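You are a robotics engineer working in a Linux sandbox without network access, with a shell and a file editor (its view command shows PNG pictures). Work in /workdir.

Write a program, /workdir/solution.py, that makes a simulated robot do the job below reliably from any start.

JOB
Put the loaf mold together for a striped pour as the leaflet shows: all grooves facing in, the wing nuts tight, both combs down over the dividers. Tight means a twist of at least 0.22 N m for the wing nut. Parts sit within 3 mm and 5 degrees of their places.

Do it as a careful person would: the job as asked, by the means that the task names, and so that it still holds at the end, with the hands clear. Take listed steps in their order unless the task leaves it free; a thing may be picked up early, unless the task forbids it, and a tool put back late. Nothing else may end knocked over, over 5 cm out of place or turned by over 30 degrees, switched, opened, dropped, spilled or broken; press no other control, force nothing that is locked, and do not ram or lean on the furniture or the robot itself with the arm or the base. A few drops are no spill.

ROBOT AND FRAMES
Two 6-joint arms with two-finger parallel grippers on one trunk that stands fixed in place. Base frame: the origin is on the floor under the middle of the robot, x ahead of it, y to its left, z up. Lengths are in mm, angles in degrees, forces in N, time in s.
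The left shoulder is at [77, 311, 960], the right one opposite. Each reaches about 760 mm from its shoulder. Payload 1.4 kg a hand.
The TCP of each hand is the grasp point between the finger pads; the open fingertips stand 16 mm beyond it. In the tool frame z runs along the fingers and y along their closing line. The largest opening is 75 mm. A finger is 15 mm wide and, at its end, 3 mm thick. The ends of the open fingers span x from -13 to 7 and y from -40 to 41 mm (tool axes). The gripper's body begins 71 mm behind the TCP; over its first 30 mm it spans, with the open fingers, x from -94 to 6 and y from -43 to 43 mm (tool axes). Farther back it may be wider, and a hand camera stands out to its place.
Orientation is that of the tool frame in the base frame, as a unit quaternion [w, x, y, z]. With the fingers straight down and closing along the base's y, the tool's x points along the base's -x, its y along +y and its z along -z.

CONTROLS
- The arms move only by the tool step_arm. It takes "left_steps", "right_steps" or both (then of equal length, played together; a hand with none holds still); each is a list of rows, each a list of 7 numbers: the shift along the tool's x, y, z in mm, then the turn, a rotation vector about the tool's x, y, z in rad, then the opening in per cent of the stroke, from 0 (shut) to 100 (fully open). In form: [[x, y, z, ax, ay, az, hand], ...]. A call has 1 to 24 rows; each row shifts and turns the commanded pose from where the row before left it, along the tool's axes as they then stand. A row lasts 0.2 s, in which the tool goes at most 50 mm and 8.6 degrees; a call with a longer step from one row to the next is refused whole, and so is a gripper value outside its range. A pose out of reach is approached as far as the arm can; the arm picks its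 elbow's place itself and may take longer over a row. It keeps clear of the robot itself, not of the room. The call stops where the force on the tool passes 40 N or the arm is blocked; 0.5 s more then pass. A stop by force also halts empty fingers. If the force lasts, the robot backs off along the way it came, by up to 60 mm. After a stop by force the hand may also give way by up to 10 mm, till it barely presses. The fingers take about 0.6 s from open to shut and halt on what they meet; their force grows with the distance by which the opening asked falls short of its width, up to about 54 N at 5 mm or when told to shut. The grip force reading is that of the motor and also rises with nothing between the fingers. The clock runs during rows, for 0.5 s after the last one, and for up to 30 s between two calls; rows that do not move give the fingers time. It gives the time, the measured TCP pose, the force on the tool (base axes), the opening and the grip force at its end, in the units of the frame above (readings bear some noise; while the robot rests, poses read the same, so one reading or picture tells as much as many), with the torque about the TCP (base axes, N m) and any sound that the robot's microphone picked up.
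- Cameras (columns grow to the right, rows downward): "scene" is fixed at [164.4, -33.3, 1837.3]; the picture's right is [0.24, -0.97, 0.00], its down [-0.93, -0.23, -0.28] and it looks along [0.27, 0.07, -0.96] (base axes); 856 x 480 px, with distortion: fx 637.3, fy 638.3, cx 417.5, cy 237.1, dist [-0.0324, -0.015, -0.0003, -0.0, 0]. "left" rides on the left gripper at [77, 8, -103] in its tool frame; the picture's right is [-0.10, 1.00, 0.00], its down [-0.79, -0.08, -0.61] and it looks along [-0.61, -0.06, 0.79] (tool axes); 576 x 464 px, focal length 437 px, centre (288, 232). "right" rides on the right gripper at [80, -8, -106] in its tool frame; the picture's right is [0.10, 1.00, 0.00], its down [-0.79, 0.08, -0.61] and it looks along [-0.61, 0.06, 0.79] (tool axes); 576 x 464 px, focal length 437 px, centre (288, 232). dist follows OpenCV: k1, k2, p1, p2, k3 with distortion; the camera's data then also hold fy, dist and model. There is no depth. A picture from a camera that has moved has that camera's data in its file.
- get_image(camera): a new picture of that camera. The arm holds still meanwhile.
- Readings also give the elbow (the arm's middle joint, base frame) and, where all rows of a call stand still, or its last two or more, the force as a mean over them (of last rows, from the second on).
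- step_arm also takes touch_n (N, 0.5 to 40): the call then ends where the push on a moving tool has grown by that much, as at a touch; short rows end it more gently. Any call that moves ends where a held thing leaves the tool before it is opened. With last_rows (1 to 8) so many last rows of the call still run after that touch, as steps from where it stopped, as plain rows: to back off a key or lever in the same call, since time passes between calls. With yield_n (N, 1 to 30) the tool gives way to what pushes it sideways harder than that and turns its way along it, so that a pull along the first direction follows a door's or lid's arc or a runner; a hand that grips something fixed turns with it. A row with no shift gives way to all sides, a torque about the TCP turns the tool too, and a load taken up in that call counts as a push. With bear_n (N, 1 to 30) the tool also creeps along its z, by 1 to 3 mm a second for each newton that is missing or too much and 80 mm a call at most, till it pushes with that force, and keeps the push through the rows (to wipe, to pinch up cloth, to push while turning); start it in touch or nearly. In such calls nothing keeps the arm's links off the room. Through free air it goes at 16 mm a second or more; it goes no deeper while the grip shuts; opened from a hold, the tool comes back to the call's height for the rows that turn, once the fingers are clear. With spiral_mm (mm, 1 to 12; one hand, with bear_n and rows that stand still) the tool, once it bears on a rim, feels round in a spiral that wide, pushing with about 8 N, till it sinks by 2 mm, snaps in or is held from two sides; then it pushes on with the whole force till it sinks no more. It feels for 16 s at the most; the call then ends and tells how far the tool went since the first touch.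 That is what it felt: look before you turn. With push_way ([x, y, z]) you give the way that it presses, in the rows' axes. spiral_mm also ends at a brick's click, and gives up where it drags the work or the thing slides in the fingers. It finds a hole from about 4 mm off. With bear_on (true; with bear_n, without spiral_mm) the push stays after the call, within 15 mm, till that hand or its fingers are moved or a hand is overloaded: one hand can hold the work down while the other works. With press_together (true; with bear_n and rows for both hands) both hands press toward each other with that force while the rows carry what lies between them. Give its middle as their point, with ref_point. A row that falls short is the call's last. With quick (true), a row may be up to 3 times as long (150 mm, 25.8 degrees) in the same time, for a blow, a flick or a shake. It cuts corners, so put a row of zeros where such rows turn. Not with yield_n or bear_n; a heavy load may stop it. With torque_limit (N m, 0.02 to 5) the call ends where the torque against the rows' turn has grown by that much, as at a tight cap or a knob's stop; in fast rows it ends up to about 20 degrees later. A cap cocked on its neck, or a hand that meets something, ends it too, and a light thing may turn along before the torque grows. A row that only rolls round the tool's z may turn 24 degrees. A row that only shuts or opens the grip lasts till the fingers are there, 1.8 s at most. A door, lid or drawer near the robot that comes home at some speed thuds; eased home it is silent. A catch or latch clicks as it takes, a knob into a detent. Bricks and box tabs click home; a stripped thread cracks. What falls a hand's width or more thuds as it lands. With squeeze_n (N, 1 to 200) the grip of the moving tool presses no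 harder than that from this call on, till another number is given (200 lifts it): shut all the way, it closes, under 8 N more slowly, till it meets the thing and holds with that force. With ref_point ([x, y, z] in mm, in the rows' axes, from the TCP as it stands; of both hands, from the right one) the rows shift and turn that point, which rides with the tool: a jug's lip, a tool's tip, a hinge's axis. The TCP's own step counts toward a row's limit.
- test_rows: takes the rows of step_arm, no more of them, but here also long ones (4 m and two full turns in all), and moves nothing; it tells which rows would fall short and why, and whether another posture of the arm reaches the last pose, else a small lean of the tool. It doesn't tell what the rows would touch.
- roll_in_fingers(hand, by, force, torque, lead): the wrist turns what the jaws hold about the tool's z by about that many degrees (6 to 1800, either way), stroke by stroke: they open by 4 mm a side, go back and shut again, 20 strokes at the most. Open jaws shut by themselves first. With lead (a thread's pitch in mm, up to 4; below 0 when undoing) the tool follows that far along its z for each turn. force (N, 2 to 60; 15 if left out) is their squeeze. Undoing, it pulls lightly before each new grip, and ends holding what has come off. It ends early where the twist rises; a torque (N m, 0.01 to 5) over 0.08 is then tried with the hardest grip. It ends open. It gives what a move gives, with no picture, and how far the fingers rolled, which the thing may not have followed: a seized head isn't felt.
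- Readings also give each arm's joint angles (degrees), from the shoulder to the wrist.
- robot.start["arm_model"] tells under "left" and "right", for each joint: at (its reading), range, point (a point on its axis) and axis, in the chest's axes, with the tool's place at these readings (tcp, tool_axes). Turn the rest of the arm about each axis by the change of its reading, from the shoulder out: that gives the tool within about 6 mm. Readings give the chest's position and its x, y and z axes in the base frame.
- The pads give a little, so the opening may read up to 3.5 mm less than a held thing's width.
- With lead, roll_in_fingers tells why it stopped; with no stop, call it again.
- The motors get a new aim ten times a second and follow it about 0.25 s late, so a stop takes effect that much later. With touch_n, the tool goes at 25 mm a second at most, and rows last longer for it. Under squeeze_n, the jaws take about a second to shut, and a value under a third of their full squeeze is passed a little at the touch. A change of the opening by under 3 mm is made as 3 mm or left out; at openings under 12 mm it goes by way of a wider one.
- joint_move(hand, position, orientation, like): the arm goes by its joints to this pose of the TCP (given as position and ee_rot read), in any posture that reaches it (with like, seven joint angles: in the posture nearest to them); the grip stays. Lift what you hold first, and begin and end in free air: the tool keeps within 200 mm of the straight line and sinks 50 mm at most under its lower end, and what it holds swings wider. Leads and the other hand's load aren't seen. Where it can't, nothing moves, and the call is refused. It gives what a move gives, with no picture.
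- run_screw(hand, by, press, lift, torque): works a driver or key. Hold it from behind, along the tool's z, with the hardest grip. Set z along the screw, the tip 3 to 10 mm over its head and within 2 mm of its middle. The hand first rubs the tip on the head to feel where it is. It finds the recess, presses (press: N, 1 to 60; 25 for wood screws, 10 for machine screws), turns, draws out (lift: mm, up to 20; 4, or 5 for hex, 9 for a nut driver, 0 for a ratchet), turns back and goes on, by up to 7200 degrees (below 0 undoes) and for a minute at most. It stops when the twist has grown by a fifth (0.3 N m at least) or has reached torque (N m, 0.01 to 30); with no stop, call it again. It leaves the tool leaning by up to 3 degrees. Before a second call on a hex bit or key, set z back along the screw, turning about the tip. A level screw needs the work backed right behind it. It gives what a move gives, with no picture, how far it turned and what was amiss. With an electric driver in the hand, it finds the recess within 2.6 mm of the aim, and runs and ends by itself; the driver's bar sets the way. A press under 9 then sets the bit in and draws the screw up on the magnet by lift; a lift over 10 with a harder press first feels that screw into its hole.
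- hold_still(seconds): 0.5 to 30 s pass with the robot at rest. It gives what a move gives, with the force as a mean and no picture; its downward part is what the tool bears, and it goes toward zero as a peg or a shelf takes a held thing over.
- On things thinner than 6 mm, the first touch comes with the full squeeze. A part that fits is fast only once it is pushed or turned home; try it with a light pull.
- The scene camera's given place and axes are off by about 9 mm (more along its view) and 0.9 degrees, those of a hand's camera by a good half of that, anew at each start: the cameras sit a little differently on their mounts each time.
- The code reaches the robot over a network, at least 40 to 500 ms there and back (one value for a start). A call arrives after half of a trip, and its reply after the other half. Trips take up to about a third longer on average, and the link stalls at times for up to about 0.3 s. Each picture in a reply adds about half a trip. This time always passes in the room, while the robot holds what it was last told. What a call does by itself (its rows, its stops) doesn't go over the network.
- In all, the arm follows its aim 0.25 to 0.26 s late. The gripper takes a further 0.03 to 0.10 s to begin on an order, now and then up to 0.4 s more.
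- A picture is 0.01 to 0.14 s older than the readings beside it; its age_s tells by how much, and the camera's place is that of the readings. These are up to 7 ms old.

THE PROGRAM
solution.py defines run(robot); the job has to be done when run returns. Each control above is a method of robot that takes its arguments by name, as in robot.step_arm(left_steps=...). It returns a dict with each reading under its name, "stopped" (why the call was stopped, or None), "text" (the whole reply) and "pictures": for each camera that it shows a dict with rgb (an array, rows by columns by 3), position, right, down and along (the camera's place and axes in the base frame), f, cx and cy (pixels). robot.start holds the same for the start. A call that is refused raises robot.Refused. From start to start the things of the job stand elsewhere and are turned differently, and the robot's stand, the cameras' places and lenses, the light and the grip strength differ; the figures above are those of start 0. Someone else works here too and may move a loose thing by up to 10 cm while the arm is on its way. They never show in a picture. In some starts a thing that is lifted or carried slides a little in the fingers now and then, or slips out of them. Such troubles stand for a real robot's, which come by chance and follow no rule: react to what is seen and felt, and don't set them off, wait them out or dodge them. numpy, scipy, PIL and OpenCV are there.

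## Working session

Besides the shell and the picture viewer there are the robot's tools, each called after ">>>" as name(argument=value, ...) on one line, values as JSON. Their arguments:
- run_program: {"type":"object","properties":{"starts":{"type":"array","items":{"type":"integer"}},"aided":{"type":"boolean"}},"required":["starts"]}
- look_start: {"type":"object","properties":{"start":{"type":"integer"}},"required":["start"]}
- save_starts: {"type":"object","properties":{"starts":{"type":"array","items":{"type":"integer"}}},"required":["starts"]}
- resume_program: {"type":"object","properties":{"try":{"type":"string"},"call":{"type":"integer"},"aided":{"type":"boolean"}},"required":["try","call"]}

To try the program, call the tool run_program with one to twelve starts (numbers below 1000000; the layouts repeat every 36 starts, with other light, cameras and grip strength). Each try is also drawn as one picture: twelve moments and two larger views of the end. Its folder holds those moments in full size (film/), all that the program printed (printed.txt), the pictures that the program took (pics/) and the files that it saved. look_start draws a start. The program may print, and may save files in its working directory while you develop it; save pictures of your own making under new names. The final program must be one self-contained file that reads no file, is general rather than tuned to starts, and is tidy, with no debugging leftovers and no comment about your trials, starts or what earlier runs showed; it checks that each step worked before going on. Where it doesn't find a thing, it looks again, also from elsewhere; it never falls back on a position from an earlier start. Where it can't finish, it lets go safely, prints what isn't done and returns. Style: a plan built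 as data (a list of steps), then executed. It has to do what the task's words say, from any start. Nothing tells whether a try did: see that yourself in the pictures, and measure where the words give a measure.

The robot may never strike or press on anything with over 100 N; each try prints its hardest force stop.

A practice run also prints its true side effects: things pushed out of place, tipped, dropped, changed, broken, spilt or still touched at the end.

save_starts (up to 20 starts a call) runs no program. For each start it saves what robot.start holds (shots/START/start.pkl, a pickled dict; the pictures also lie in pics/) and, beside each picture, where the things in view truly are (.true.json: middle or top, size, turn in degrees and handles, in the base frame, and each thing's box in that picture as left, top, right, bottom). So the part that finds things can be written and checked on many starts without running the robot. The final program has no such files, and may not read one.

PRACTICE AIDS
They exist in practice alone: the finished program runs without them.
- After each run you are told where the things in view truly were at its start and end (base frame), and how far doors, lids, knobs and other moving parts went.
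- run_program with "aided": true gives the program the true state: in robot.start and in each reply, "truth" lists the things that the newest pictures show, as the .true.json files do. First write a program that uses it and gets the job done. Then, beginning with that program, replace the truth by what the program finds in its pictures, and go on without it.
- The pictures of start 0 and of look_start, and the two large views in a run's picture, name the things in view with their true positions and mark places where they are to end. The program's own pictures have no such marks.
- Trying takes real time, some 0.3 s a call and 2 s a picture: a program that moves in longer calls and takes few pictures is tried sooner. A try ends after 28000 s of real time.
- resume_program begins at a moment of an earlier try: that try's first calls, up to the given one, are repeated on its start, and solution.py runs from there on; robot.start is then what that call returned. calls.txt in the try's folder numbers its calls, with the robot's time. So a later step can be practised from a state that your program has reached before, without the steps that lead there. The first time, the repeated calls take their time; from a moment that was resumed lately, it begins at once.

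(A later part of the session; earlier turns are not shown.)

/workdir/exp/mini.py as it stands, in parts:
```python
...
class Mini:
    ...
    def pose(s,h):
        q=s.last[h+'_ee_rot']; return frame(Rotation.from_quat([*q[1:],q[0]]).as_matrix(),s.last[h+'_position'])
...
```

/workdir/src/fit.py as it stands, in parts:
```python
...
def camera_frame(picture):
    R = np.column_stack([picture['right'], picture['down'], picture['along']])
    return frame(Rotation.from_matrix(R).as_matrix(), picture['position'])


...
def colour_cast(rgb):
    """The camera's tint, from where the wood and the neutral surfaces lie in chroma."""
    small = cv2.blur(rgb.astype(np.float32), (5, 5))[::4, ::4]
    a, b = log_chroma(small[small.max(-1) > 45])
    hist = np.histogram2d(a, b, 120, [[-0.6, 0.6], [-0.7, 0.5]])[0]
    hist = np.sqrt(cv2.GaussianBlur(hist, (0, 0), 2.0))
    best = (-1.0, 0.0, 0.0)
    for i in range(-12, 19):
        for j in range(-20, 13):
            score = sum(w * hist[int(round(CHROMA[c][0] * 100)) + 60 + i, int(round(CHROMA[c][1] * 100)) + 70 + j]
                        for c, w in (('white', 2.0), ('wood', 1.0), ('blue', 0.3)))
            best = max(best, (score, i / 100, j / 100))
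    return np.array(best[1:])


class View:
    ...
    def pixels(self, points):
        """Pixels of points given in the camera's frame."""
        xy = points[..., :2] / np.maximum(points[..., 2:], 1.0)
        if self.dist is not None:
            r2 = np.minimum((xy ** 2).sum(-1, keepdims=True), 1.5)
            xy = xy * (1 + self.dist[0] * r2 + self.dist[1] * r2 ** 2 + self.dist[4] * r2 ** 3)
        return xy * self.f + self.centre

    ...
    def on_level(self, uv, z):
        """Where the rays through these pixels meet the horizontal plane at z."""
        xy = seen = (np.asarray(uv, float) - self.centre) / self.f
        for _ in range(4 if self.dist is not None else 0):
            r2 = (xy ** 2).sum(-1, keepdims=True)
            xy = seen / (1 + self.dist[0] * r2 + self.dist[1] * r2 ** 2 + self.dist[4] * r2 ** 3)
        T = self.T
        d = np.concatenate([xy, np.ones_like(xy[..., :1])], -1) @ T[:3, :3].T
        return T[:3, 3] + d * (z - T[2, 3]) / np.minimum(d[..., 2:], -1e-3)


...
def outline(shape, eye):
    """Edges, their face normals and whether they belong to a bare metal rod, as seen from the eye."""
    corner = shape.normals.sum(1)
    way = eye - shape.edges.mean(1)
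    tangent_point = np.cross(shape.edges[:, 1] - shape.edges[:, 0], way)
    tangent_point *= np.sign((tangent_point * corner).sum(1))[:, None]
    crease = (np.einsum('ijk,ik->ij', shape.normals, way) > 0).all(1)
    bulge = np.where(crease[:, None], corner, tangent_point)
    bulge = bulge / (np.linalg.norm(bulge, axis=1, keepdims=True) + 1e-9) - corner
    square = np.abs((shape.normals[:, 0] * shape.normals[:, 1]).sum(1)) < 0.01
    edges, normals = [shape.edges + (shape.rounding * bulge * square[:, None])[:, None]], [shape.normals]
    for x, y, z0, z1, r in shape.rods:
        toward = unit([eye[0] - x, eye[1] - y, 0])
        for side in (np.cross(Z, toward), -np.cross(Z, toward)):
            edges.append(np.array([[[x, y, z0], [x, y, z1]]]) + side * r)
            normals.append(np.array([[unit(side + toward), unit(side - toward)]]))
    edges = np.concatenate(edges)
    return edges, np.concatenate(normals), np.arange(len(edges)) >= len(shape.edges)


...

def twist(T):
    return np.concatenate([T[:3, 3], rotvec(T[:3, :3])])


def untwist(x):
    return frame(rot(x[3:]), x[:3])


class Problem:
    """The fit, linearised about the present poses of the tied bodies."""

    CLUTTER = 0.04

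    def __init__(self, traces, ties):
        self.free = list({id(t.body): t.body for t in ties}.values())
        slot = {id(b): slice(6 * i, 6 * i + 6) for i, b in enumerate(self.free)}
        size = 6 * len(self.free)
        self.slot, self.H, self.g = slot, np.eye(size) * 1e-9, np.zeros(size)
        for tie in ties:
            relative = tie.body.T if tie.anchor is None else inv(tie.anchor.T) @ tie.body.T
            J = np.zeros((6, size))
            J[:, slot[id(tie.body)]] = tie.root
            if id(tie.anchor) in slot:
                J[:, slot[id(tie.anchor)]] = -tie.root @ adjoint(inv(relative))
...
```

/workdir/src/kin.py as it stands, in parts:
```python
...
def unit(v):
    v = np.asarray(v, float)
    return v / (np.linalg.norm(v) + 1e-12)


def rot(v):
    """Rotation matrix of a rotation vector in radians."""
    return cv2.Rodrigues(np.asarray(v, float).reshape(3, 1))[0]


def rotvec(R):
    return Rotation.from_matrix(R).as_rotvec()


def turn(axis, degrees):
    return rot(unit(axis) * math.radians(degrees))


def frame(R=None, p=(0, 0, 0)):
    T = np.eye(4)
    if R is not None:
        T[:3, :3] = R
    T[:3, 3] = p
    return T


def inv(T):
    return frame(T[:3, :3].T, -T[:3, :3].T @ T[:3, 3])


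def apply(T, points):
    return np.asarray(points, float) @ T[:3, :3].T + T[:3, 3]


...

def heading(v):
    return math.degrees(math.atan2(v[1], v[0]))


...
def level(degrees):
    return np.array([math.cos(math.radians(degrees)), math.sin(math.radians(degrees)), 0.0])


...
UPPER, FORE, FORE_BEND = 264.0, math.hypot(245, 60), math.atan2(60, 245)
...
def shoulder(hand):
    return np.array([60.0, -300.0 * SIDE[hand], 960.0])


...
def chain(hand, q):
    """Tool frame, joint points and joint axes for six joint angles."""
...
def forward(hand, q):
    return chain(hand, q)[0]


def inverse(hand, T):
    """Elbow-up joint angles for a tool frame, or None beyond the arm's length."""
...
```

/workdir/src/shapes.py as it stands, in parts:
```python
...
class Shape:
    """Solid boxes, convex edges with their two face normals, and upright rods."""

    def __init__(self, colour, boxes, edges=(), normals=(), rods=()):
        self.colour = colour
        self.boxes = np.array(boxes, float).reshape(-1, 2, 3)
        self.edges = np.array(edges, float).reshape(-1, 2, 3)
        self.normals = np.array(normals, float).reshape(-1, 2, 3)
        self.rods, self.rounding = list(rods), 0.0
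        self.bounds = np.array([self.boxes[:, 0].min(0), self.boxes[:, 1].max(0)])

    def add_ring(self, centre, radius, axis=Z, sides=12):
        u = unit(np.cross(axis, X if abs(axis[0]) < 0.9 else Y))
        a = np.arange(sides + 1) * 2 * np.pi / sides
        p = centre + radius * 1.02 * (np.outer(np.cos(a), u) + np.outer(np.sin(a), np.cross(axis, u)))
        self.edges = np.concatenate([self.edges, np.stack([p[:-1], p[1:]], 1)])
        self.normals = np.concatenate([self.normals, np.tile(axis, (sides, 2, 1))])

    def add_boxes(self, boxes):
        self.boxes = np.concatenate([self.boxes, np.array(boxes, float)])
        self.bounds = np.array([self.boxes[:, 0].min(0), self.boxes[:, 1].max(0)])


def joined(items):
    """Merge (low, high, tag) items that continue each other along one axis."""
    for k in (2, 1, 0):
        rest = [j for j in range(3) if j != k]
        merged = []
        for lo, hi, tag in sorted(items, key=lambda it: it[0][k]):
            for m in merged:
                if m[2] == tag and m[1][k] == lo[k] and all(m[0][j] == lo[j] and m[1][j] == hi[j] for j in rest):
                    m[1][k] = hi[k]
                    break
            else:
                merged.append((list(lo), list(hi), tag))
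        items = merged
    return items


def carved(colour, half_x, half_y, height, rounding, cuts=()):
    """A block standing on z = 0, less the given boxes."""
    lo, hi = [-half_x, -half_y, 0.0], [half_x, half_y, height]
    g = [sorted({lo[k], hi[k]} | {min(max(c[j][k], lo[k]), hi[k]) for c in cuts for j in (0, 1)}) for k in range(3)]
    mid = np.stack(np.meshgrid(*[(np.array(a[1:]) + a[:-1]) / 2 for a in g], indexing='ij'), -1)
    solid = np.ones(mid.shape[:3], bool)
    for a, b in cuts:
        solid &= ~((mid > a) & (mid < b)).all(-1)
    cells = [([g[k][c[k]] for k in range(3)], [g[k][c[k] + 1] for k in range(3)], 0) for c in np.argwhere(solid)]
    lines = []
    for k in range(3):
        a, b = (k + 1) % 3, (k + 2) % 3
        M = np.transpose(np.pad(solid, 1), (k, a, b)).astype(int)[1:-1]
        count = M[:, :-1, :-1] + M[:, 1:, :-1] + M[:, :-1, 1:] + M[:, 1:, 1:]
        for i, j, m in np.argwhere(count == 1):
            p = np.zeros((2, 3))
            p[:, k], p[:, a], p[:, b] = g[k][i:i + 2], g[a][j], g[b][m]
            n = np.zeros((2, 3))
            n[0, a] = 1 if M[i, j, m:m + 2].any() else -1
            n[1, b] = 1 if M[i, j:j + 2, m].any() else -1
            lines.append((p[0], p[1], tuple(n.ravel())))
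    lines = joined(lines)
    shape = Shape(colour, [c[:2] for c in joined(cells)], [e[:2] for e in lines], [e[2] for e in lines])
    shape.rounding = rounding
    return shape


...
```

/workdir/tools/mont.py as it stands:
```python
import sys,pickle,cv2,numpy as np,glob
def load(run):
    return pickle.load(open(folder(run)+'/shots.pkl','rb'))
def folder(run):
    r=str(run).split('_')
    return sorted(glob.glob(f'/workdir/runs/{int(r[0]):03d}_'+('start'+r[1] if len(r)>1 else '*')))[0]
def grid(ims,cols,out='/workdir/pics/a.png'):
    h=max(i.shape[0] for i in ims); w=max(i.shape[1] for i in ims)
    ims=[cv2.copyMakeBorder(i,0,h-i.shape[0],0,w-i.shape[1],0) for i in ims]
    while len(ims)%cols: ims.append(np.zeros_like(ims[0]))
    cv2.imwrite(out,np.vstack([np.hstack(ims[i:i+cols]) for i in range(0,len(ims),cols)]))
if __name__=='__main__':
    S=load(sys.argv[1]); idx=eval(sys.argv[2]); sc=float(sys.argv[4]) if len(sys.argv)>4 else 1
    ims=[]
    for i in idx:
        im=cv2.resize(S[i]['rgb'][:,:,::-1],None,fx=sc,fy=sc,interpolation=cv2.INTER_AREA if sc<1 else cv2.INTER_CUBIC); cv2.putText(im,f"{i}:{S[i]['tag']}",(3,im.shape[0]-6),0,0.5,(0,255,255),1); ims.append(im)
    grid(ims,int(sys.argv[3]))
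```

View /workdir/pics/a.png

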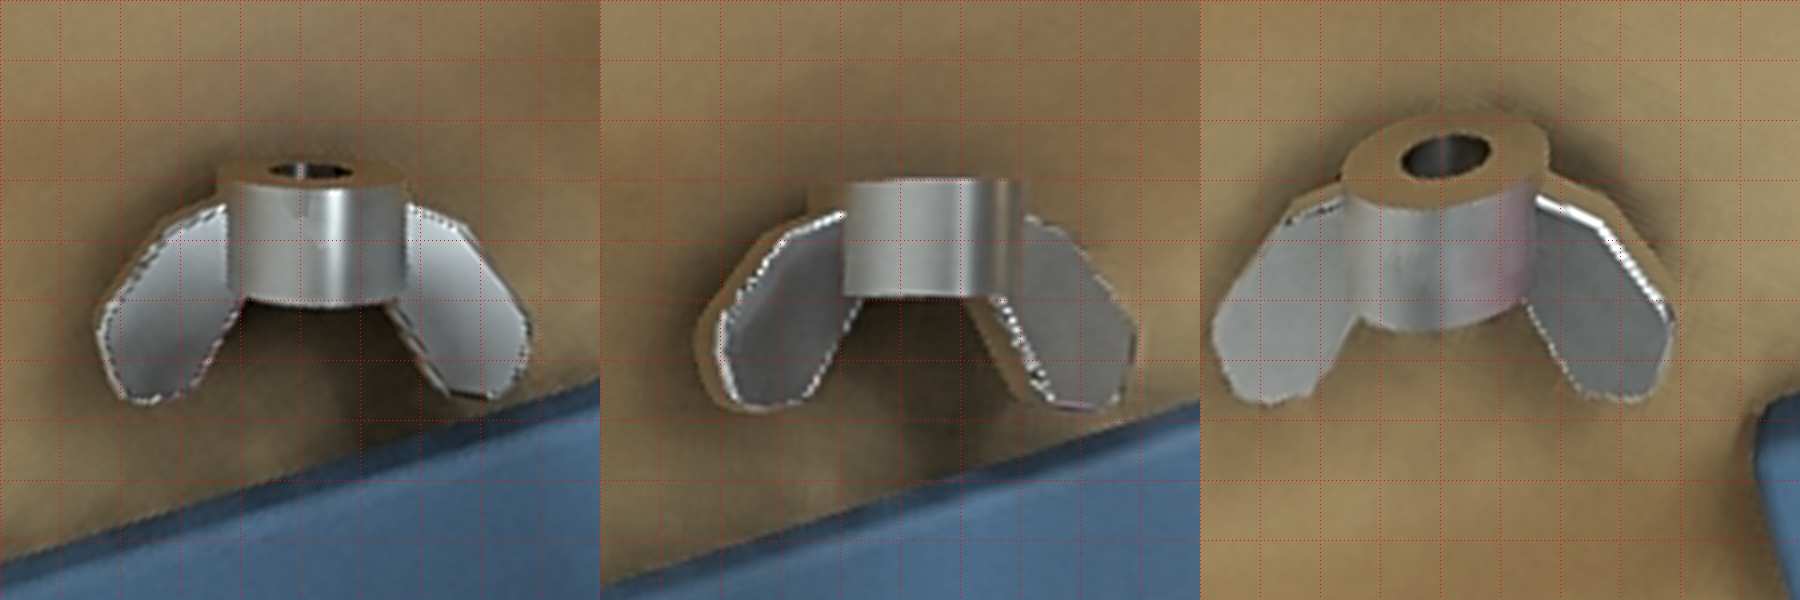

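```bash
cd /workdir; mkdir -p old; cp -r src old/src1; cp tools/dbg.py old/dbg1.py; git init -q . 2>/dev/null; rm -rf .git; mv src/kin.py src/a_kin.py; rm src/shapes.py src/fit.py src/gripper.py
python3 - <<'E'
s=open('/workdir/src/a_kin.py').read()
s=s.replace('''def heading(v):''','''def twist(T):
    return np.concatenate([T[:3, 3], rotvec(T[:3, :3])])


def untwist(x):
    return frame(rot(x[3:]), x[:3])


def adjoint(T):
    R, (x, y, z) = T[:3, :3], T[:3, 3]
    A = np.zeros((6, 6))
    A[:3, :3] = A[3:, 3:] = R
    A[:3, 3:] = np.array([[0, -z, y], [z, 0, -x], [-y, x, 0]]) @ R
    return A


def spread(mm, degrees, about=None):
    """Covariance of a pose; `about` is the frame, in the pose's own axes, that the figures refer to."""
    S = np.diag(np.concatenate([np.broadcast_to(mm, 3), np.radians(np.broadcast_to(degrees, 3))]) ** 2)
    return S if about is None else adjoint(about) @ S @ adjoint(about).T


def heading(v):''')
s=s.replace('''def rotvec(R):
    return Rotation.from_matrix(R).as_rotvec()
''','''def rotvec(R):
    return Rotation.from_matrix(R).as_rotvec()
''')
open('/workdir/src/a_kin.py','w').write(s)
E
cat > src/b_shapes.py <<'E'


# ---------------------------------------------------------------- shapes of the parts

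TABLE = 740.0
BOARD_THICK, BASE_THICK, WALL_HIGH = 8.0, 18.0, 70.0
STUD_X, STUD_Y, STUD_TOP = 78.0, 61.0, 98.0
GROOVE_X, NOTCH_X, NOTCH_DEEP, LANE = 107.0, 33.0, 8.0, 25.0
HUB_RADIUS, HUB_HIGH, WING_THICK = 7.5, 9.6, 3.0
WING = [(7.3, 2.9), (11.6, 4.7), (17.1, 11.2), (17.5, 14.0), (16.0, 18.3), (13.2, 19.2), (9.8, 18.4), (5.6, 9.8)]
BOTH = (-1, 1)
FAR = 999.0


class Shape:
    """Solid boxes, convex edges with their two face normals, and upright rods."""

    def __init__(self, colour, boxes, edges=(), normals=(), rods=(), rounding=0.0):
        self.colour, self.rods, self.rounding = colour, list(rods), rounding
        self.boxes = np.array(boxes, float).reshape(-1, 2, 3)
        self.edges = np.array(edges, float).reshape(-1, 2, 3)
        self.normals = np.array(normals, float).reshape(-1, 2, 3)
        self.bounds = np.array([self.boxes[:, 0].min(0), self.boxes[:, 1].max(0)])
        self.hull = self.bounds[None]

    @property
    def middle(self):
        return self.bounds.mean(0)

    @property
    def corners(self):
        return np.array([[self.bounds[i, 0], self.bounds[j, 1], self.bounds[k, 2]]
                         for i in (0, 1) for j in (0, 1) for k in (0, 1)])

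    def add_edges(self, edges, normals):
        self.edges = np.concatenate([self.edges, edges])
        self.normals = np.concatenate([self.normals, normals])

    def add_ring(self, centre, radius, face, rim=False, sides=12):
        """The mouth of an upright hole, or the rim of an upright cylinder, on the face with this normal."""
        points = np.array([centre + radius * 1.02 * level(360 * k / sides) for k in range(sides + 1)])
        self.add_edges(np.stack([points[:-1], points[1:]], 1),
                       [[face, level(360 * (k + 0.5) / sides) if rim else face] for k in range(sides)])


def joined(items):
    """Merge (low, high, tag) items that continue each other along one axis."""
    for k in (2, 1, 0):
        rest = [j for j in range(3) if j != k]
        merged = []
        for lo, hi, tag in sorted(items, key=lambda it: it[0][k]):
            for m in merged:
                if m[2] == tag and m[1][k] == lo[k] and all(m[0][j] == lo[j] and m[1][j] == hi[j] for j in rest):
                    m[1][k] = hi[k]
                    break
            else:
                merged.append((list(lo), list(hi), tag))
        items = merged
    return items


def carved(colour, length, thickness, height, rounding=0.0, cuts=()):
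    """A block standing on z = 0, less the given boxes."""
    lo, hi = [-length / 2, -thickness / 2, 0.0], [length / 2, thickness / 2, height]
    g = [sorted({lo[k], hi[k]} | {min(max(c[j][k], lo[k]), hi[k]) for c in cuts for j in (0, 1)}) for k in range(3)]
    mid = np.stack(np.meshgrid(*[(np.array(a[1:]) + a[:-1]) / 2 for a in g], indexing='ij'), -1)
    solid = np.ones(mid.shape[:3], bool)
    for a, b in cuts:
        solid &= ~((mid > a) & (mid < b)).all(-1)
    cells = [([g[k][c[k]] for k in range(3)], [g[k][c[k] + 1] for k in range(3)], 0) for c in np.argwhere(solid)]
    lines = []
    for k in range(3):
        a, b = (k + 1) % 3, (k + 2) % 3
        M = np.transpose(np.pad(solid, 1), (k, a, b)).astype(int)[1:-1]
        count = M[:, :-1, :-1] + M[:, 1:, :-1] + M[:, :-1, 1:] + M[:, 1:, 1:]
        for i, j, m in np.argwhere(count == 1):
            p = np.zeros((2, 3))
            p[:, k], p[:, a], p[:, b] = g[k][i:i + 2], g[a][j], g[b][m]
            n = np.zeros((2, 3))
            n[0, a] = 1 if M[i, j, m:m + 2].any() else -1
            n[1, b] = 1 if M[i, j:j + 2, m].any() else -1
            lines.append((p[0], p[1], tuple(n.ravel())))
    lines = joined(lines)
    return Shape(colour, [c[:2] for c in joined(cells)], [e[:2] for e in lines], [e[2] for e in lines], rounding=rounding)


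def cut(x, width, y=(-FAR, FAR), z=(-FAR, FAR)):
    return [x - width / 2, y[0], z[0]], [x + width / 2, y[1], z[1]]


def wall_shape():
    wall = carved('white', 250, 22, WALL_HIGH, 0.0, [cut(s * GROOVE_X, 13, y=(-FAR, -5)) for s in BOTH] +
                  [cut(s * NOTCH_X, 9.5, z=(WALL_HIGH - NOTCH_DEEP, FAR)) for s in BOTH])
    for s in BOTH:
        wall.add_ring(np.array([s * STUD_X, 0, WALL_HIGH]), 3.85, Z)
        wall.add_ring(np.array([s * STUD_X, 0, 0]), 3.85, -Z)
    return wall


def base_shape():
    slab = carved('white', 270, 160, BASE_THICK)
    studs = [(i * STUD_X, j * STUD_Y, BASE_THICK, STUD_TOP - 1, 2.85) for i in BOTH for j in BOTH]
    boxes = [slab.boxes[0]] + [[[x - 2, y - 2, BASE_THICK], [x + 2, y + 2, STUD_TOP]] for x, y, *_ in studs]
    base = Shape('white', boxes, slab.edges, slab.normals, studs, 0.7)
    base.hull = base.boxes + [[-1, -1, 0], [1, 1, 0]]
    return base


def nut_shape():
    half = WING_THICK / 2
    boxes = [[[-a, -b, 0], [a, b, HUB_HIGH]] for a, b in ((6.7, 3), (5.1, 5.1), (3, 6.7))]
    for s in BOTH:
        for r0, r1, z0, z1 in ((7, 11.5, 5, 12), (9, 15, 9, 16), (11, 17.1, 12, 15), (10.5, 16, 15, 18.8)):
            boxes.append([[min(s * r0, s * r1), -half, z0], [max(s * r0, s * r1), half, z1]])
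    nut = Shape('metal', boxes, rods=[(0, 0, 0, HUB_HIGH, HUB_RADIUS)])
    for s in BOTH:
        points = np.array([[s * r, 0, z] for r, z in WING])
        for a, b in zip(points, points[1:]):
            outward = s * unit(np.cross(Y, b - a))
            nut.add_edges([[a + t * half * Y, b + t * half * Y] for t in BOTH], [[t * Y, outward] for t in BOTH])
    for z, face in ((0, -Z), (HUB_HIGH, Z)):
        nut.add_ring(z * Z, HUB_RADIUS, face, rim=True, sides=16)
        nut.add_ring(z * Z, 3.0, face, sides=8)
    nut.bounds = np.array([[-17.5, -HUB_RADIUS, 0], [17.5, HUB_RADIUS, 19.2]])
    nut.hull = np.array([[[-HUB_RADIUS, -HUB_RADIUS, 0], [HUB_RADIUS, HUB_RADIUS, HUB_HIGH]], [[-17.5, -half, 4], [17.5, half, 19.2]]])
    return nut


# Every part stands on z = 0 with its length along x and its grooves, if any, toward -y.
SHAPES = {
    'base': base_shape(),
    'wall': wall_shape(),
    'plate': carved('teal', 110.6, 11.8, WALL_HIGH, 0.25, [cut(k * LANE, 5, y=(-FAR, -0.8)) for k in (-1, 0, 1)]),
    'divider': carved('pink', 209, 3, 85, 0.3),
    'comb': carved('yellow', 144, 8, 38, 0.7, [cut(k * LANE, 5.4, z=(-FAR, 24)) for k in (-1, 0, 1)]),
    'nut': nut_shape(),
    'board': carved('blue', 280, 240, BOARD_THICK, 1.2),
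    'leaflet': carved('white', 420, 2, 297),
}
KILOGRAMS = {'wall': 0.35, 'plate': 0.08, 'divider': 0.06, 'comb': 0.04, 'nut': 0.02, 'base': 0.0}


# ---------------------------------------------------------------- shape of the gripper

STROKE = 75.0
# A finger's outer front edge, inner back edge and inner front edge: x, distance from the pad, z.
FINGER_OUTER = [(6.7, 2.2, 13.4), (6.7, 3.05, 10), (6.8, 4.2, 3), (6.9, 5.55, -5), (7.0, 7.1, -14), (7.2, 11.05, -24),
                (7.3, 15.5, -35), (7.5, 20.0, -46)]
FINGER_BACK = [(-5.1, 0, 13.4), (-8.0, 0, 10), (-12.7, 0, 5), (-18.25, 0.1, -1), (-23.3, 0.4, -7), (-28.4, 0.7, -13),
               (-33.5, 1.0, -19), (-38.5, 1.3, -25)]
FINGER_INNER = [(6.7, 0, 13.4), (6.9, 0.35, -5), (7.3, 2.2, -35)]
# Slabs that enclose a finger: upper z, lower z, reach toward -x, thickness.
FINGER_SLABS = [(14.5, 10, 8, 3.2), (10, 4, 14, 4.3), (4, -4, 21, 5.7), (-4, -14, 30, 7.4), (-14, -22, 37, 10.5),
                (-22, -30, 45, 13.8), (-30, -38, 56, 17), (-38, -48, 74, 21), (-48, -71, 94, 26)]
HAND_BOXES = [([-94, -50, -101], [10, 50, -62]), ([-84, -40, -205], [-6, 40, -101])]


def gripper_shape(gap, camera=None):
    """Both fingers and the palm in the tool frame; with the camera's place, also the camera and its arm."""
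    boxes, edges, normals = [], [], []
    for s in BOTH:
        A, B, C = (np.array(line) * [1, s, 1] + s * gap / 2 * Y for line in (FINGER_OUTER, FINGER_BACK, FINGER_INNER))
        edges += [[A[0], C[0]], [C[0], B[0]], C[:2], C[1:]]
        normals += [[X, Z], [-s * Y, Z], [X, -s * Y], [X, -s * Y]]
        for k in range(len(A) - 1):
            edges += [A[k:k + 2], B[k:k + 2]]
            normals += [[X, s * unit(np.cross(X, A[k + 1] - A[k]))], [-s * Y, unit(np.cross(Y, B[k + 1] - B[k]))]]
        for hi, lo, back, thick in FINGER_SLABS:
            inner, outer = s * gap / 2, s * (gap / 2 + thick)
            boxes.append([[-back, min(inner, outer), lo], [7.5, max(inner, outer), hi]])
    boxes += HAND_BOXES
    if camera is not None:
        boxes += [[camera + [-18, -18, -30], camera + [28, 18, 12]], [[-6, -18, -160], [camera[0], 18, -112]]]
    gripper = Shape('dark', boxes, edges, normals)
    gripper.hull = gripper.boxes
    return gripper
E
cat > src/c_fit.py <<'E'


# ---------------------------------------------------------------- pictures

CHROMA = {'white': (0.0, 0.0), 'wood': (0.19, -0.30), 'blue': (-0.25, 0.22), 'teal': (-0.70, 0.04),
          'pink': (0.46, 0.17), 'yellow': (0.16, -0.85)}
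CHROMA_SPREAD = {'white': 0.07, 'wood': 0.08, 'blue': 0.09, 'teal': 0.19, 'pink': 0.16, 'yellow': 0.19}


def camera_frame(picture):
    R = np.column_stack([picture['right'], picture['down'], picture['along']])
    return frame(Rotation.from_matrix(R).as_matrix(), picture['position'])


def log_chroma(image):
    v = np.log(image + 8)
    return v[..., 0] - v[..., 1], v[..., 2] - v[..., 1]


def colour_cast(rgb):
    """The camera's tint, from where the wood and the neutral surfaces lie in chroma."""
    small = cv2.blur(rgb[..., :3].astype(np.float32), (5, 5))[::4, ::4]
    a, b = log_chroma(small[small.max(-1) > 45])
    hist = np.histogram2d(a, b, 120, [[-0.6, 0.6], [-0.7, 0.5]])[0]
    hist = np.sqrt(cv2.GaussianBlur(hist, (0, 0), 2.0))
    best = (-1.0, 0.0, 0.0)
    for i in range(-12, 19):
        for j in range(-20, 13):
            score = sum(w * hist[int(round(CHROMA[c][0] * 100)) + 60 + i, int(round(CHROMA[c][1] * 100)) + 70 + j]
                        for c, w in (('white', 2.0), ('wood', 1.0), ('blue', 0.3)))
            best = max(best, (score, i / 100, j / 100))
    return np.array(best[1:])


class View:
    """A picture taken by `camera`, with each pixel's share in every colour class."""

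    def __init__(self, picture, camera, cast):
        self.camera = camera
        self.f = np.array([picture['f'], picture.get('fy') or picture['f']])
        self.centre = np.array([picture['cx'], picture['cy']]) - 0.5
        self.rgb = np.ascontiguousarray(picture['rgb'][..., :3])
        self.size = np.array(self.rgb.shape[1::-1])
        self.smooth = cv2.GaussianBlur(self.rgb.astype(np.float32), (0, 0), 0.6)
        a, b = log_chroma(cv2.GaussianBlur(self.smooth, (0, 0), 0.6))
        a, b = a - np.float32(cast[0]), b - np.float32(cast[1])
        like = {c: np.exp(-1.5 * np.sqrt(((a - u) ** 2 + (b - v) ** 2) / CHROMA_SPREAD[c] ** 2 + 1)) + np.float32(1e-9)
                for c, (u, v) in CHROMA.items()}
        total = sum(like.values())
        self.share = {c: v / total for c, v in like.items()}
        bright = np.maximum(np.maximum(self.smooth[..., 0], self.smooth[..., 1]), self.smooth[..., 2])
        limit = np.float32(0.5 * np.percentile(bright[::4, ::4], 85) + 1)
        light = 1 / (1 + np.exp(np.clip(10 * (limit - bright) / limit, -20, 20)))
        neutral = self.share['white']
        self.share.update(metal=neutral, white=neutral * light, dark=neutral * (1 - light))

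    @property
    def T(self):
        return self.camera.T

    def pixels(self, points):
        """Pixels of points given in the camera's frame."""
        return points[..., :2] / np.maximum(points[..., 2:], 1.0) * self.f + self.centre

    def project(self, points):
        return self.pixels(apply(inv(self.T), points))

    def inside(self, uv, margin=2):
        return ((uv >= margin) & (uv <= self.size - 1 - margin)).all(-1)

    def on_level(self, uv, z):
        """Where the rays through these pixels meet the horizontal plane at z."""
        xy = (np.asarray(uv, float) - self.centre) / self.f
        T = self.T
        d = np.concatenate([xy, np.ones_like(xy[..., :1])], -1) @ T[:3, :3].T
        return T[:3, 3] + d * (z - T[2, 3]) / np.minimum(d[..., 2:], -1e-3)


def lookup(image, uv):
    flat = uv.astype(np.float32).reshape(-1, 2)
    rows = np.zeros((len(flat) // 1024 + 1, 1024, 2), np.float32)
    rows.reshape(-1, 2)[:len(flat)] = flat
    out = cv2.remap(image, rows, None, cv2.INTER_LINEAR, borderMode=cv2.BORDER_REPLICATE)
    return out.reshape(-1, *image.shape[2:])[:len(flat)].reshape(uv.shape[:-1] + image.shape[2:])


def ray_spans(boxes, origin, direction):
    inverse_direction = 1 / np.where(np.abs(direction) < 1e-9, 1e-9, direction)[:, None]
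    t0 = (boxes[None, :, 0] - origin[:, None]) * inverse_direction
    t1 = (boxes[None, :, 1] - origin[:, None]) * inverse_direction
    lo, hi = np.minimum(t0, t1), np.maximum(t0, t1)
    return (np.maximum(np.maximum(lo[..., 0], lo[..., 1]), lo[..., 2]),
            np.minimum(np.minimum(hi[..., 0], hi[..., 1]), hi[..., 2]))


def sight(points, eye, solids, colour=None):
    """Which points the (shape, pose) solids hide from the eye, and which have that colour behind them."""
    hidden, backed = np.zeros(len(points), bool), np.zeros(len(points), bool)
    way = eye - points
    length = np.linalg.norm(way, axis=1)
    way = way / length[:, None]
    for shape, T in solids:
        R = T[:3, :3]
        p, d = (points - T[:3, 3]) @ R, way @ R
        near, far = ray_spans(shape.bounds[None], p, d)
        hit = np.flatnonzero(far[:, 0] > near[:, 0])
        if len(hit):
            near, far = ray_spans(shape.boxes, p[hit], d[hit])
            hidden[hit] |= ((far > np.maximum(near, 0) + 0.6) & (near < length[hit, None] - 35)).any(1)
            if shape.colour == colour:
                backed[hit] |= (np.minimum(far, -1) > near).any(1)
    return hidden, backed


# ---------------------------------------------------------------- fitting outlines

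SPACING = 5.0
PEAKS = 5


def outline(shape, eye):
    """Edges, their face normals and whether they belong to a bare metal rod, as seen from the eye."""
    corner = shape.normals.sum(1)
    way = eye - shape.edges.mean(1)
    tangent_point = np.cross(shape.edges[:, 1] - shape.edges[:, 0], way)
    tangent_point *= np.sign((tangent_point * corner).sum(1))[:, None]
    crease = (np.einsum('ijk,ik->ij', shape.normals, way) > 0).all(1)
    bulge = np.where(crease[:, None], corner, tangent_point)
    bulge = bulge / (np.linalg.norm(bulge, axis=1, keepdims=True) + 1e-9) - corner
    square = np.abs((shape.normals[:, 0] * shape.normals[:, 1]).sum(1)) < 0.01
    edges, normals = [shape.edges + (shape.rounding * bulge * square[:, None])[:, None]], [shape.normals]
    for x, y, z0, z1, r in shape.rods:
        toward = unit([eye[0] - x, eye[1] - y, 0])
        for s in BOTH:
            side = s * np.array([-toward[1], toward[0], 0])
            edges.append(np.array([[[x, y, z0], [x, y, z1]]]) + side * r)
            normals.append(np.array([[side + toward, side - toward]]) * math.sqrt(0.5))
    edges = np.concatenate(edges)
    return edges, np.concatenate(normals), np.arange(len(edges)) >= len(shape.edges)


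class Trace:
    """The points along a shape's edges that a view shows, and how they move in it with the shape's pose."""

    def __init__(self, view, shape, T, solids, spacing=SPACING):
        self.view, self.shape, self.count, self.seen = view, shape, 0, 0.0
        camera = view.T
        to_camera = inv(camera) @ T
        eye = inv(to_camera)[:3, 3]
        edges, normals, rod = outline(shape, eye)
        way = eye - edges.mean(1)
        facing = np.einsum('ijk,ik->ij', normals, way) > 0
        span = edges[:, 1] - edges[:, 0]
        distance = np.maximum(np.linalg.norm(way, axis=1), 60)
        n = np.ceil(np.linalg.norm(span, axis=1) * view.f[0] / distance / spacing).astype(int) * facing.any(1)
        e = np.repeat(np.arange(len(n)), n)
        along = (np.arange(len(e)) - np.repeat(np.cumsum(n) - n, n) + 0.5) / n[e]
        P = edges[e, 0] + span[e] * along[:, None]
        Q = apply(to_camera, P)
        uv = view.pixels(Q)
        step = view.pixels(Q + (span[e] / n[e, None]) @ to_camera[:3, :3].T) - uv
        size = np.linalg.norm(step, axis=1)
        keep = np.flatnonzero((Q[:, 2] > 30) & view.inside(uv, 3) & (size * n[e] > 1.5))
        if not len(keep):
            return
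        proud = apply(T, P[keep] + normals[e[keep]].sum(1) * shape.rounding)
        own = [] if shape.colour == 'dark' else [(shape, T)]
        hidden, backed = sight(proud, camera[:3, 3], own + solids, shape.colour)
        keep, backed = keep[~hidden], backed[~hidden]
        if not len(keep):
            return
        e, P, Q, uv, size = e[keep], P[keep], Q[keep], uv[keep], size[keep]
        self.tangent = step[keep] / size[:, None]
        across = np.column_stack([-self.tangent[:, 1], self.tangent[:, 0]])
        outward = view.pixels(Q + normals[e].sum(1) @ to_camera[:3, :3].T * 0.2) - uv
        across *= np.where((outward * across).sum(1) < 0, -1, 1)[:, None]
        self.count, self.edge, self.points, self.uv, self.across = len(e), e, P, uv, across
        self.rod = rod[e] & (shape.colour != 'metal')
        self.contour = ~facing[e].all(1) & ~backed & ~self.rod
        self.width = np.minimum(size * n[e] / 4, 1.8)
        underside = (normals[e] @ T[2, :3]).min(1) < -0.9
        self.weight = np.minimum(1, size / SPACING) * np.where(self.rod, 0.6, 1) * np.where(underside, 0.3, 1)
        self.seen, self.scale = float(self.weight.sum()), float(np.median(Q[:, 2]) / view.f[0])
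        g = across * view.f / Q[:, 2:]
        g = np.column_stack([g, -(g * Q[:, :2]).sum(1) / Q[:, 2]]) @ to_camera[:3, :3]
        self.J = np.hstack([g, np.cross(P, g)])

    def doubt(self, S):
        """By how many pixels the edges may be off for a pose with this covariance."""
        return float(np.sqrt(np.percentile(((self.J @ S) * self.J).sum(1), 85)))

    def probe(self, reach):
        """Find the picture's edges within reach across each point."""
        view = self.view
        t = np.arange(-reach - 3, reach + 4, dtype=float)
        line = self.uv[:, None] + self.across[:, None] * t[None, :, None]
        side = (self.tangent * self.width[:, None])[:, None]
        colour = (lookup(view.smooth, line - side) + lookup(view.smooth, line) + lookup(view.smooth, line + side)) / 3
        slope = np.linalg.norm(colour[:, 2:] - colour[:, :-2], axis=-1)
        contrast = slope[:, 2:-2] / (colour[:, 3:-3].mean(-1) + 40)
        a, b, c = slope[:, 1:-3], slope[:, 2:-2], slope[:, 3:-1]
        strength = contrast ** 2 / (contrast ** 2 + 0.09 ** 2) * ((b >= a) & (b > c)) * view.inside(line[:, 3:-3])
        own = lookup(view.share[self.shape.colour], line)
        inner, outer = own[:, 1:-5], own[:, 5:-1]
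        gate = np.where(self.contour[:, None], inner * (1 - 0.7 * outer), np.maximum(inner, outer))
        strength *= np.where(self.rod[:, None], 0.6, 0.1 + 0.9 * gate)
        place = t[3:-3] + np.clip(0.5 * (a - c) / np.minimum(a - 2 * b + c, -1e-6), -0.5, 0.5)
        best = np.argsort(-strength, axis=1)[:, :PEAKS]
        self.offsets, self.strengths = np.take_along_axis(place, best, 1), np.take_along_axis(strength, best, 1)

    def likeness(self, x, blur):
        return self.strengths * np.exp(-0.5 * ((self.offsets - (self.J @ x)[:, None]) / blur) ** 2)

    def settle(self, x, mean, H, blurs, weight):
        """Slide the pose onto the nearest edges; gives it and what the edges tell about it."""
        for blur in blurs:
            like = self.likeness(x, blur)
            total = like.sum(1)
            aim = (like * self.offsets).sum(1) / (total + 1e-12)
            w = weight * total / (total + 0.04) / max(blur, 1.0) ** 2
            information = (self.J.T * w) @ self.J
            x = np.linalg.solve(H + information, H @ mean + self.J.T @ (w * aim))
        return x, information

    def search(self, mean, S, H, reach):
        """Draw poses from the belief and settle the most promising ones."""
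        rng = np.random.default_rng(0)
        some = rng.permutation(self.count)[:300]
        draws = mean + rng.normal(size=(40 * reach, 6)) @ np.linalg.cholesky(S).T
        blur = max(1.5, reach / 10)
        t = np.arange(-reach - 1, reach + 2)
        profile = (self.strengths[some, :, None] * np.exp(-0.5 * ((self.offsets[some, :, None] - t) / blur) ** 2)).max(1)
        index = np.clip(np.rint(draws @ self.J[some].T).astype(int) + reach + 1, 0, len(t) - 1)
        score = (profile * self.weight[some, None])[np.arange(len(some)), index].sum(1)
        blurs = np.repeat(np.geomspace(blur * 1.3, 1.3, 4), 2)
        ends = [self.settle(x, mean, H, blurs, self.weight)[0] for x in [np.zeros(6), *draws[np.argsort(-score)[:6]]]]
        return max(ends, key=lambda x: self.weight @ np.log1p(self.likeness(x, 1.5).sum(1) / 0.15) - (x - mean) @ H @ (x - mean))

    def support(self, x=np.zeros(6)):
        """Per point, how well an edge of the picture lies under it."""
        return (np.minimum(self.strengths / 0.25, 1) * (np.abs(self.offsets - (self.J @ x)[:, None]) < 1.3)).max(1)


class Match:
    """The pose near T, within the covariance S, at which a shape's edges lie on the picture's."""

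    def __init__(self, view, shape, T, S, solids, trace=None):
        self.T, self.support, self.seen = T, 0.0, 0.0
        trace = trace or Trace(view, shape, T, solids)
        if not trace.count:
            return
        H = np.linalg.inv(S)
        reach = int(min(60, 3 * trace.doubt(S) + 3))
        while trace.count and reach > 6:
            trace.probe(reach)
            self.T = self.T @ untwist(trace.search(twist(inv(self.T) @ T), S, H, reach))
            trace, reach = Trace(view, shape, self.T, solids), reach * 2 // 5
        if not trace.count:
            return
        trace.probe(5)
        # The points of one edge share its error, so a long edge counts for less than their sum.
        weight = trace.weight / (1 + 0.08 * np.bincount(trace.edge, trace.weight))[trace.edge]
        x, self.information = trace.settle(np.zeros(6), twist(inv(self.T) @ T), H, (2, 1.5, 1.2, 1, 1, 0.8, 0.7, 0.7), weight)
        self.T = self.T @ untwist(x)
        self.shift = twist(inv(T) @ self.T)
        self.surprise = float(self.shift @ H @ self.shift)
        self.seen, self.support = trace.seen, float(trace.weight @ trace.support(x) / trace.seen)


def face_points(shape, eye, count=160):
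    """Points spread over the faces of a shape that look toward the eye."""
    rng = np.random.default_rng(1)
    size = shape.boxes[:, 1] - shape.boxes[:, 0]
    way = eye - shape.boxes.mean(1)
    area = (size.prod(1)[:, None] / size * np.abs(way) / np.linalg.norm(way, axis=1, keepdims=True)).ravel()
    box, axis = np.divmod(rng.choice(len(area), count, p=area / area.sum()), 3)
    share = rng.uniform(0.1, 0.9, (count, 3))
    share[np.arange(count), axis] = way[box, axis] > 0
    return shape.boxes[box, 0] + share * size[box]


def presence(view, shape, T, solids):
    """How much of the shape's visible surface has its colour, and which share of that surface is visible."""
    eye = view.T[:3, 3]
    points = apply(T, face_points(shape, apply(inv(T), eye)))
    uv = view.project(points)
    shown = view.inside(uv) & ((points - eye) @ view.T[:3, 2] > 30) & ~sight(points, eye, solids)[0]
    if not shown.any():
        return 0.0, 0.0
    colour = 'metal' if shape.colour == 'white' else shape.colour
    return float(lookup(view.share[colour], uv[shown]).mean()), float(shown.mean())
E
cat > src/d_belief.py <<'E'


# ---------------------------------------------------------------- what is believed about the world

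class Thing:
    """A part, a board or a camera, placed in the world or on a parent."""

    size = 6

    def __init__(self, kind, local, parent=None):
        self.kind, self.shape, self.local, self.parent = kind, SHAPES.get(kind), local, parent
        self.sightings = self.misses = 0

    @property
    def T(self):
        return self.local if self.parent is None else self.parent.T @ self.local

    @property
    def middle(self):
        return apply(self.T, self.shape.middle)

    def nudge(self, x):
        self.local = self.local @ untwist(x)


class Tool:
    """A hand's true frame: its joint readings, corrected by a model of the arm's errors."""

    size = 28
    OFFSET, PLAY, SAG, STAND, FINGERS = slice(0, 6), slice(6, 12), slice(12, 16), slice(16, 22), slice(22, 28)
    PLAY_SPREAD = 0.12
    SPREAD = np.concatenate([[1, 1.2, 1.2, 2, 2, 2.5], [PLAY_SPREAD] * 6, [0.04, 0.06, 0.3, 0.4],
                             [7, 5, 5], np.radians([0.3, 0.5, 0.3]), [1.5] * 3, np.radians([0.4] * 3)])

    def __init__(self, hand, q):
        self.hand, self.q, self.load, self.parent = hand, q, 0.0, None
        self.errors = np.zeros(self.size)
        self.errors[self.SAG] = 0.05, 0.08, 0.4, 0.5
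        self.nudge(0)

    def nudge(self, x):
        self.errors = self.errors + x
        self.stand = frame(None, shoulder(self.hand)) @ untwist(self.errors[self.STAND]) @ frame(None, -shoulder(self.hand))
        self.fingers = untwist(self.errors[self.FINGERS])
        self.T = self.place(self.q)

    def torques(self, q):
        """Rough gravity torques in N m on the second to the fifth joint."""
        a = np.radians(q)
        pitch, yaw = a[1] + a[2] + a[3] - math.pi, a[4] - math.pi / 2
        hand = 0.65 + 1.7 * self.load
        wrist = -(1.0 + 0.7 * self.load + hand * math.cos(yaw)) * math.sin(pitch) + 0.1
        elbow = wrist + (4.5 + 2.5 * self.load) * math.sin(a[1] + a[2] - FORE_BEND)
        return np.array([elbow + (7.6 + 2.6 * self.load) * math.sin(a[1]), elbow, wrist, -hand * math.sin(yaw) * math.cos(pitch)])

    def bend(self, q):
        bend = self.errors[self.OFFSET] + self.errors[self.PLAY]
        bend[1:5] += self.errors[self.SAG] * self.torques(q)
        return bend

    def bent(self, q):
        return q + self.bend(q + self.bend(q))

    def place(self, q):
        """The true tool frame at these joint readings."""
        return self.stand @ forward(self.hand, self.bent(q)) @ self.fingers

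    def solve(self, T):
        """The joint readings at which the tool truly stands at T, or None."""
        bent = inverse(self.hand, inv(self.stand) @ T @ inv(self.fingers))
        return None if bent is None else bent - self.bend(bent)

    def basis(self):
        """How the tool frame moves with each error."""
        bent = self.bent(self.q)
        T, points, axes = chain(self.hand, bent)
        joints = np.radians(np.vstack([(np.cross(axes, T[:3, 3] - points) @ T[:3, :3]).T, (axes @ T[:3, :3]).T]))
        stand = adjoint(inv(T) @ frame(None, shoulder(self.hand)))
        return np.hstack([joints, joints, joints[:, 1:5] * self.torques(bent), stand, np.eye(6)])


class Belief:
    """A Kalman filter over the arms' errors, the cameras' mounts and the poses of all things."""

    def __init__(self):
        self.nodes, self.P = [], np.zeros((0, 0))

    def slot(self, node):
        start = sum(n.size for n in self.nodes[:self.nodes.index(node)])
        return slice(start, start + node.size)

    def add(self, node, S):
        self.nodes.append(node)
        self.P = np.pad(self.P, (0, node.size))
        self.loosen(node, S)
        return node

    def remove(self, node):
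        slot = self.slot(node)
        self.P = np.delete(np.delete(self.P, slot, 0), slot, 1)
        self.nodes.remove(node)

    def loosen(self, node, S):
        slot = self.slot(node)
        self.P[slot, slot] += S

    def put(self, thing, local, parent, S):
        """Forget where a thing was; it now stands at `local` on `parent`."""
        slot = self.slot(thing)
        self.P[slot], self.P[:, slot] = 0, 0
        self.P[slot, slot] = S
        thing.local, thing.parent, thing.misses = local, parent, 0

    def follow(self, tool, q):
        """Joints that have moved take up their play anew."""
        kept = np.exp(-np.abs(q - tool.q) / 1.5)
        start = self.slot(tool).start
        offset, play = start + np.arange(6), start + 6 + np.arange(6)
        self.P[play] *= kept[:, None]
        self.P[:, play] *= kept
        self.P[play, play] += (1 - kept ** 2) * Tool.PLAY_SPREAD ** 2
        self.P[offset, offset] += (1 - kept) ** 4 * 0.02 ** 2
        tool.errors[Tool.PLAY] *= kept
        tool.q = q
        tool.nudge(0)

    def jacobian(self, node):
        C = np.zeros((6, len(self.P)))
        if isinstance(node, Tool):
            C[:, self.slot(node)] = node.basis()
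            return C
        if node.parent is not None:
            C = adjoint(inv(node.local)) @ self.jacobian(node.parent)
        if node in self.nodes:
            C[:, self.slot(node)] = np.eye(6)
        return C

    def relative(self, node, anchor):
        """How a node's pose in the anchor's frame moves with the state."""
        return self.jacobian(node) - adjoint(inv(node.T) @ anchor.T) @ self.jacobian(anchor)

    def covariance(self, node, anchor):
        C = self.relative(node, anchor)
        return C @ self.P @ C.T

    def absorb(self, C, S, shift, information):
        """Take in a pose that was fitted under the covariance S of the function C of the state."""
        PC = self.P @ C.T
        x = PC @ np.linalg.solve(S, shift)
        self.P -= PC @ information @ np.linalg.solve(np.eye(6) + S @ information, PC.T)
        self.P = (self.P + self.P.T) / 2
        for node in self.nodes:
            node.nudge(x[self.slot(node)])

    def measure(self, view, thing, solids, trace):
        """Fit a thing in a view; gives the match and a function that takes it in."""
        C = self.relative(thing, view.camera)
        floor = spread(0.3 * trace.scale, 0.05, frame(None, trace.points.mean(0)))
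        S = C @ self.P @ C.T + floor
        found = Match(view, thing.shape, thing.T, S, solids, trace)
        return found, lambda: self.absorb(C, S, found.shift, found.information)
E
cat > tools/dbg.py <<'E'
# debugging helpers (exec after the sources)
import sys,pickle,json,glob
sys.path.insert(0,'/workdir/tools')
from mont import load,grid,folder
np.set_printoptions(precision=2,suppress=True,linewidth=220)
def overlay(view,things,extra=(),sc=1,crop=None):
    im=cv2.resize(np.ascontiguousarray(view.rgb[:,:,::-1]),None,fx=sc,fy=sc,interpolation=cv2.INTER_CUBIC)
    for th in things:
        t=Trace(view,th.shape,th.T,[(o.shape,o.T) for o in things if o is not th]+list(extra),3.0)
        if not t.count: continue
        t.probe(4)
        for u,s in zip((t.uv+.5)*sc-.5,t.support()):
            c=(0,255,0) if s>.5 else (0,0,255)
            x,y=int(u[0]+.5),int(u[1]+.5); im[y:y+1+(sc>1.5),x:x+1+(sc>1.5)]=c
    if crop: im=im[int(crop[1]*sc):int(crop[3]*sc),int(crop[0]*sc):int(crop[2]*sc)]
    return np.ascontiguousarray(im)
def truth_pose(t):
    k=t['name'].split()[-1]; R=turn(Z,t['yaw']+{'plate':-90,'comb':90,'board':90,'leaflet':0}.get(k,0)); c=np.array(t['centre'],float)
    if k=='leaflet': return k,frame(R@turn(X,-27),c+R@[0,-96,0]+[0,0,740-c[2]])
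    if k=='nut' and t['tilt']>45: R=R@turn(X,90); c[2]=t['foot_top_z'][0]+7.5; return k,frame(R,c-R@SHAPES[k].middle)
    if k=='wall' and t['tilt']>45: R=R@turn(X,90); return k,frame(R,c-R@SHAPES[k].middle)
    if k=='wall': return k,frame(R,c-R@SHAPES[k].middle)
    return k,frame(R,[*c[:2],t['foot_top_z'][0]])
def all_truth(s):
    th={}
    for c in ('scene','left','right'):
        for t in json.load(open(f'/workdir/shots/{s%36}/pics/000_{c}.true.json'))['things']: th[(t['name'],tuple(t['centre']))]=t
    return list(th.values())
def read_pose(r,h):
    q=r[h+'_ee_rot']; return frame(Rotation.from_quat([*q[1:],q[0]]).as_matrix(),r[h+'_position'])
def classpic(v):
    pal=dict(white=[255,255,255],wood=[60,130,190],blue=[200,80,0],teal=[160,160,0],pink=[180,80,255],yellow=[0,255,255],dark=[40,40,40])
    return sum(v.share[c][...,None]*np.float32(p) for c,p in pal.items()).astype(np.uint8)
def dT(A,B): return twist(inv(A)@B)*[1,1,1,57.3,57.3,57.3]
E
cat > tools/all.py <<'E'
import glob as _g
for _f in sorted(_g.glob('/workdir/src/*.py'))+['/workdir/tools/dbg.py']: exec(compile(open(_f).read(),_f,'exec'))
E
cat > exp/t_ekf.py <<'E'
exec(open('/workdir/tools/all.py').read())
for runs,start in ((['5_0','4'],0),(['5_8'],8)):
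    S=load(runs[0]); B=Belief(); tools={}; cams={}; casts={}
    for h,i0 in (('left',0),('right',7)):
        R=read_pose(S[i0]['read'],h); tools[h]=B.add(Tool(h,inverse(h,R)),np.diag(Tool.SPREAD**2))
        cams[h]=B.add(Thing('camera',inv(R)@camera_frame(S[i0]),tools[h]),spread(6,.3)); casts[h]=np.median([colour_cast(s['rgb']) for s in S if s['camera']==h][:12],0)
        for s in S[i0:i0+4]:
            v=View(s,cams[h],casts[h]); g=Thing('gripper',np.eye(4),tools[h]); g.shape=gripper_shape(s['read'][h+'_finger_gap'])
            m,take=B.measure(v,g,[],Trace(v,g.shape,g.T,[])); take(); print(h,round(m.support,2),round(m.seen),cams[h].local[:3,3],np.sqrt(np.diag(B.covariance(cams[h],tools[h])))*[1,1,1,57,57,57])
    things=[]
    for t in all_truth(start):
        k,T=truth_pose(t); th=B.add(Thing(k,T),spread([3,3,.3],[.2,.2,2]) if k in('base','board','comb','plate') else spread(3,[5,3,3]) if k!='nut' else spread([2,1,2],[3,5,15])); things.append(th); th.T0=T
    shots=[s for s in S if s['tag']=='cal']+[s for r in runs[1:] for s in load(r) if int(s['tag']) not in (13,14,15)]
    t0=time.time(); ims=[]
    for i,s in enumerate(shots):
        h=s['camera']; B.follow(tools[h],inverse(h,read_pose(s['read'],h))); v=View(s,cams[h],casts[h]); T0=tools[h].T; gl=(gripper_shape(75),np.eye(4))
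        sol=lambda th:[(o.shape,o.T) for o in things if o is not th]+[(gl[0],tools[h].T)]
        order=sorted(((Trace(v,th.shape,th.T,sol(th)).seen*(3 if th.kind in('base','board') else 1),n) for n,th in enumerate(things)),reverse=True); txt=''
        for seen,n in order:
            th=things[n]; tr=Trace(v,th.shape,th.T,sol(th))
            if tr.seen<8: continue
            m,take=B.measure(v,th,sol(th),tr)
            if m.support>.45: take()
            if m.seen: txt+=f' {th.kind[:3]}{m.seen:.0f}:{m.support:.2f}/{m.surprise:.0f}'
        if i%2==0 or i>=60: print(i,h[0],dT(T0,tools[h].T),txt)
        if start==0 and i>=60: ims.append(overlay(v,things,[(gl[0],tools[h].T)],1.5,(0,0,576,330)))
    print('time',time.time()-t0)
    b=things[0]
    for th in things: print(th.kind,dT(inv(b.T0)@th.T0,inv(b.T)@th.T),th.T[2,3].round(1))
    if ims: grid(ims[:4],2)
E
python3 exp/t_ekf.py
```

```text
left 0.95 176 [  88.31    6.33 -116.74] [0.44 0.33 0.24 0.17 0.17 0.11]
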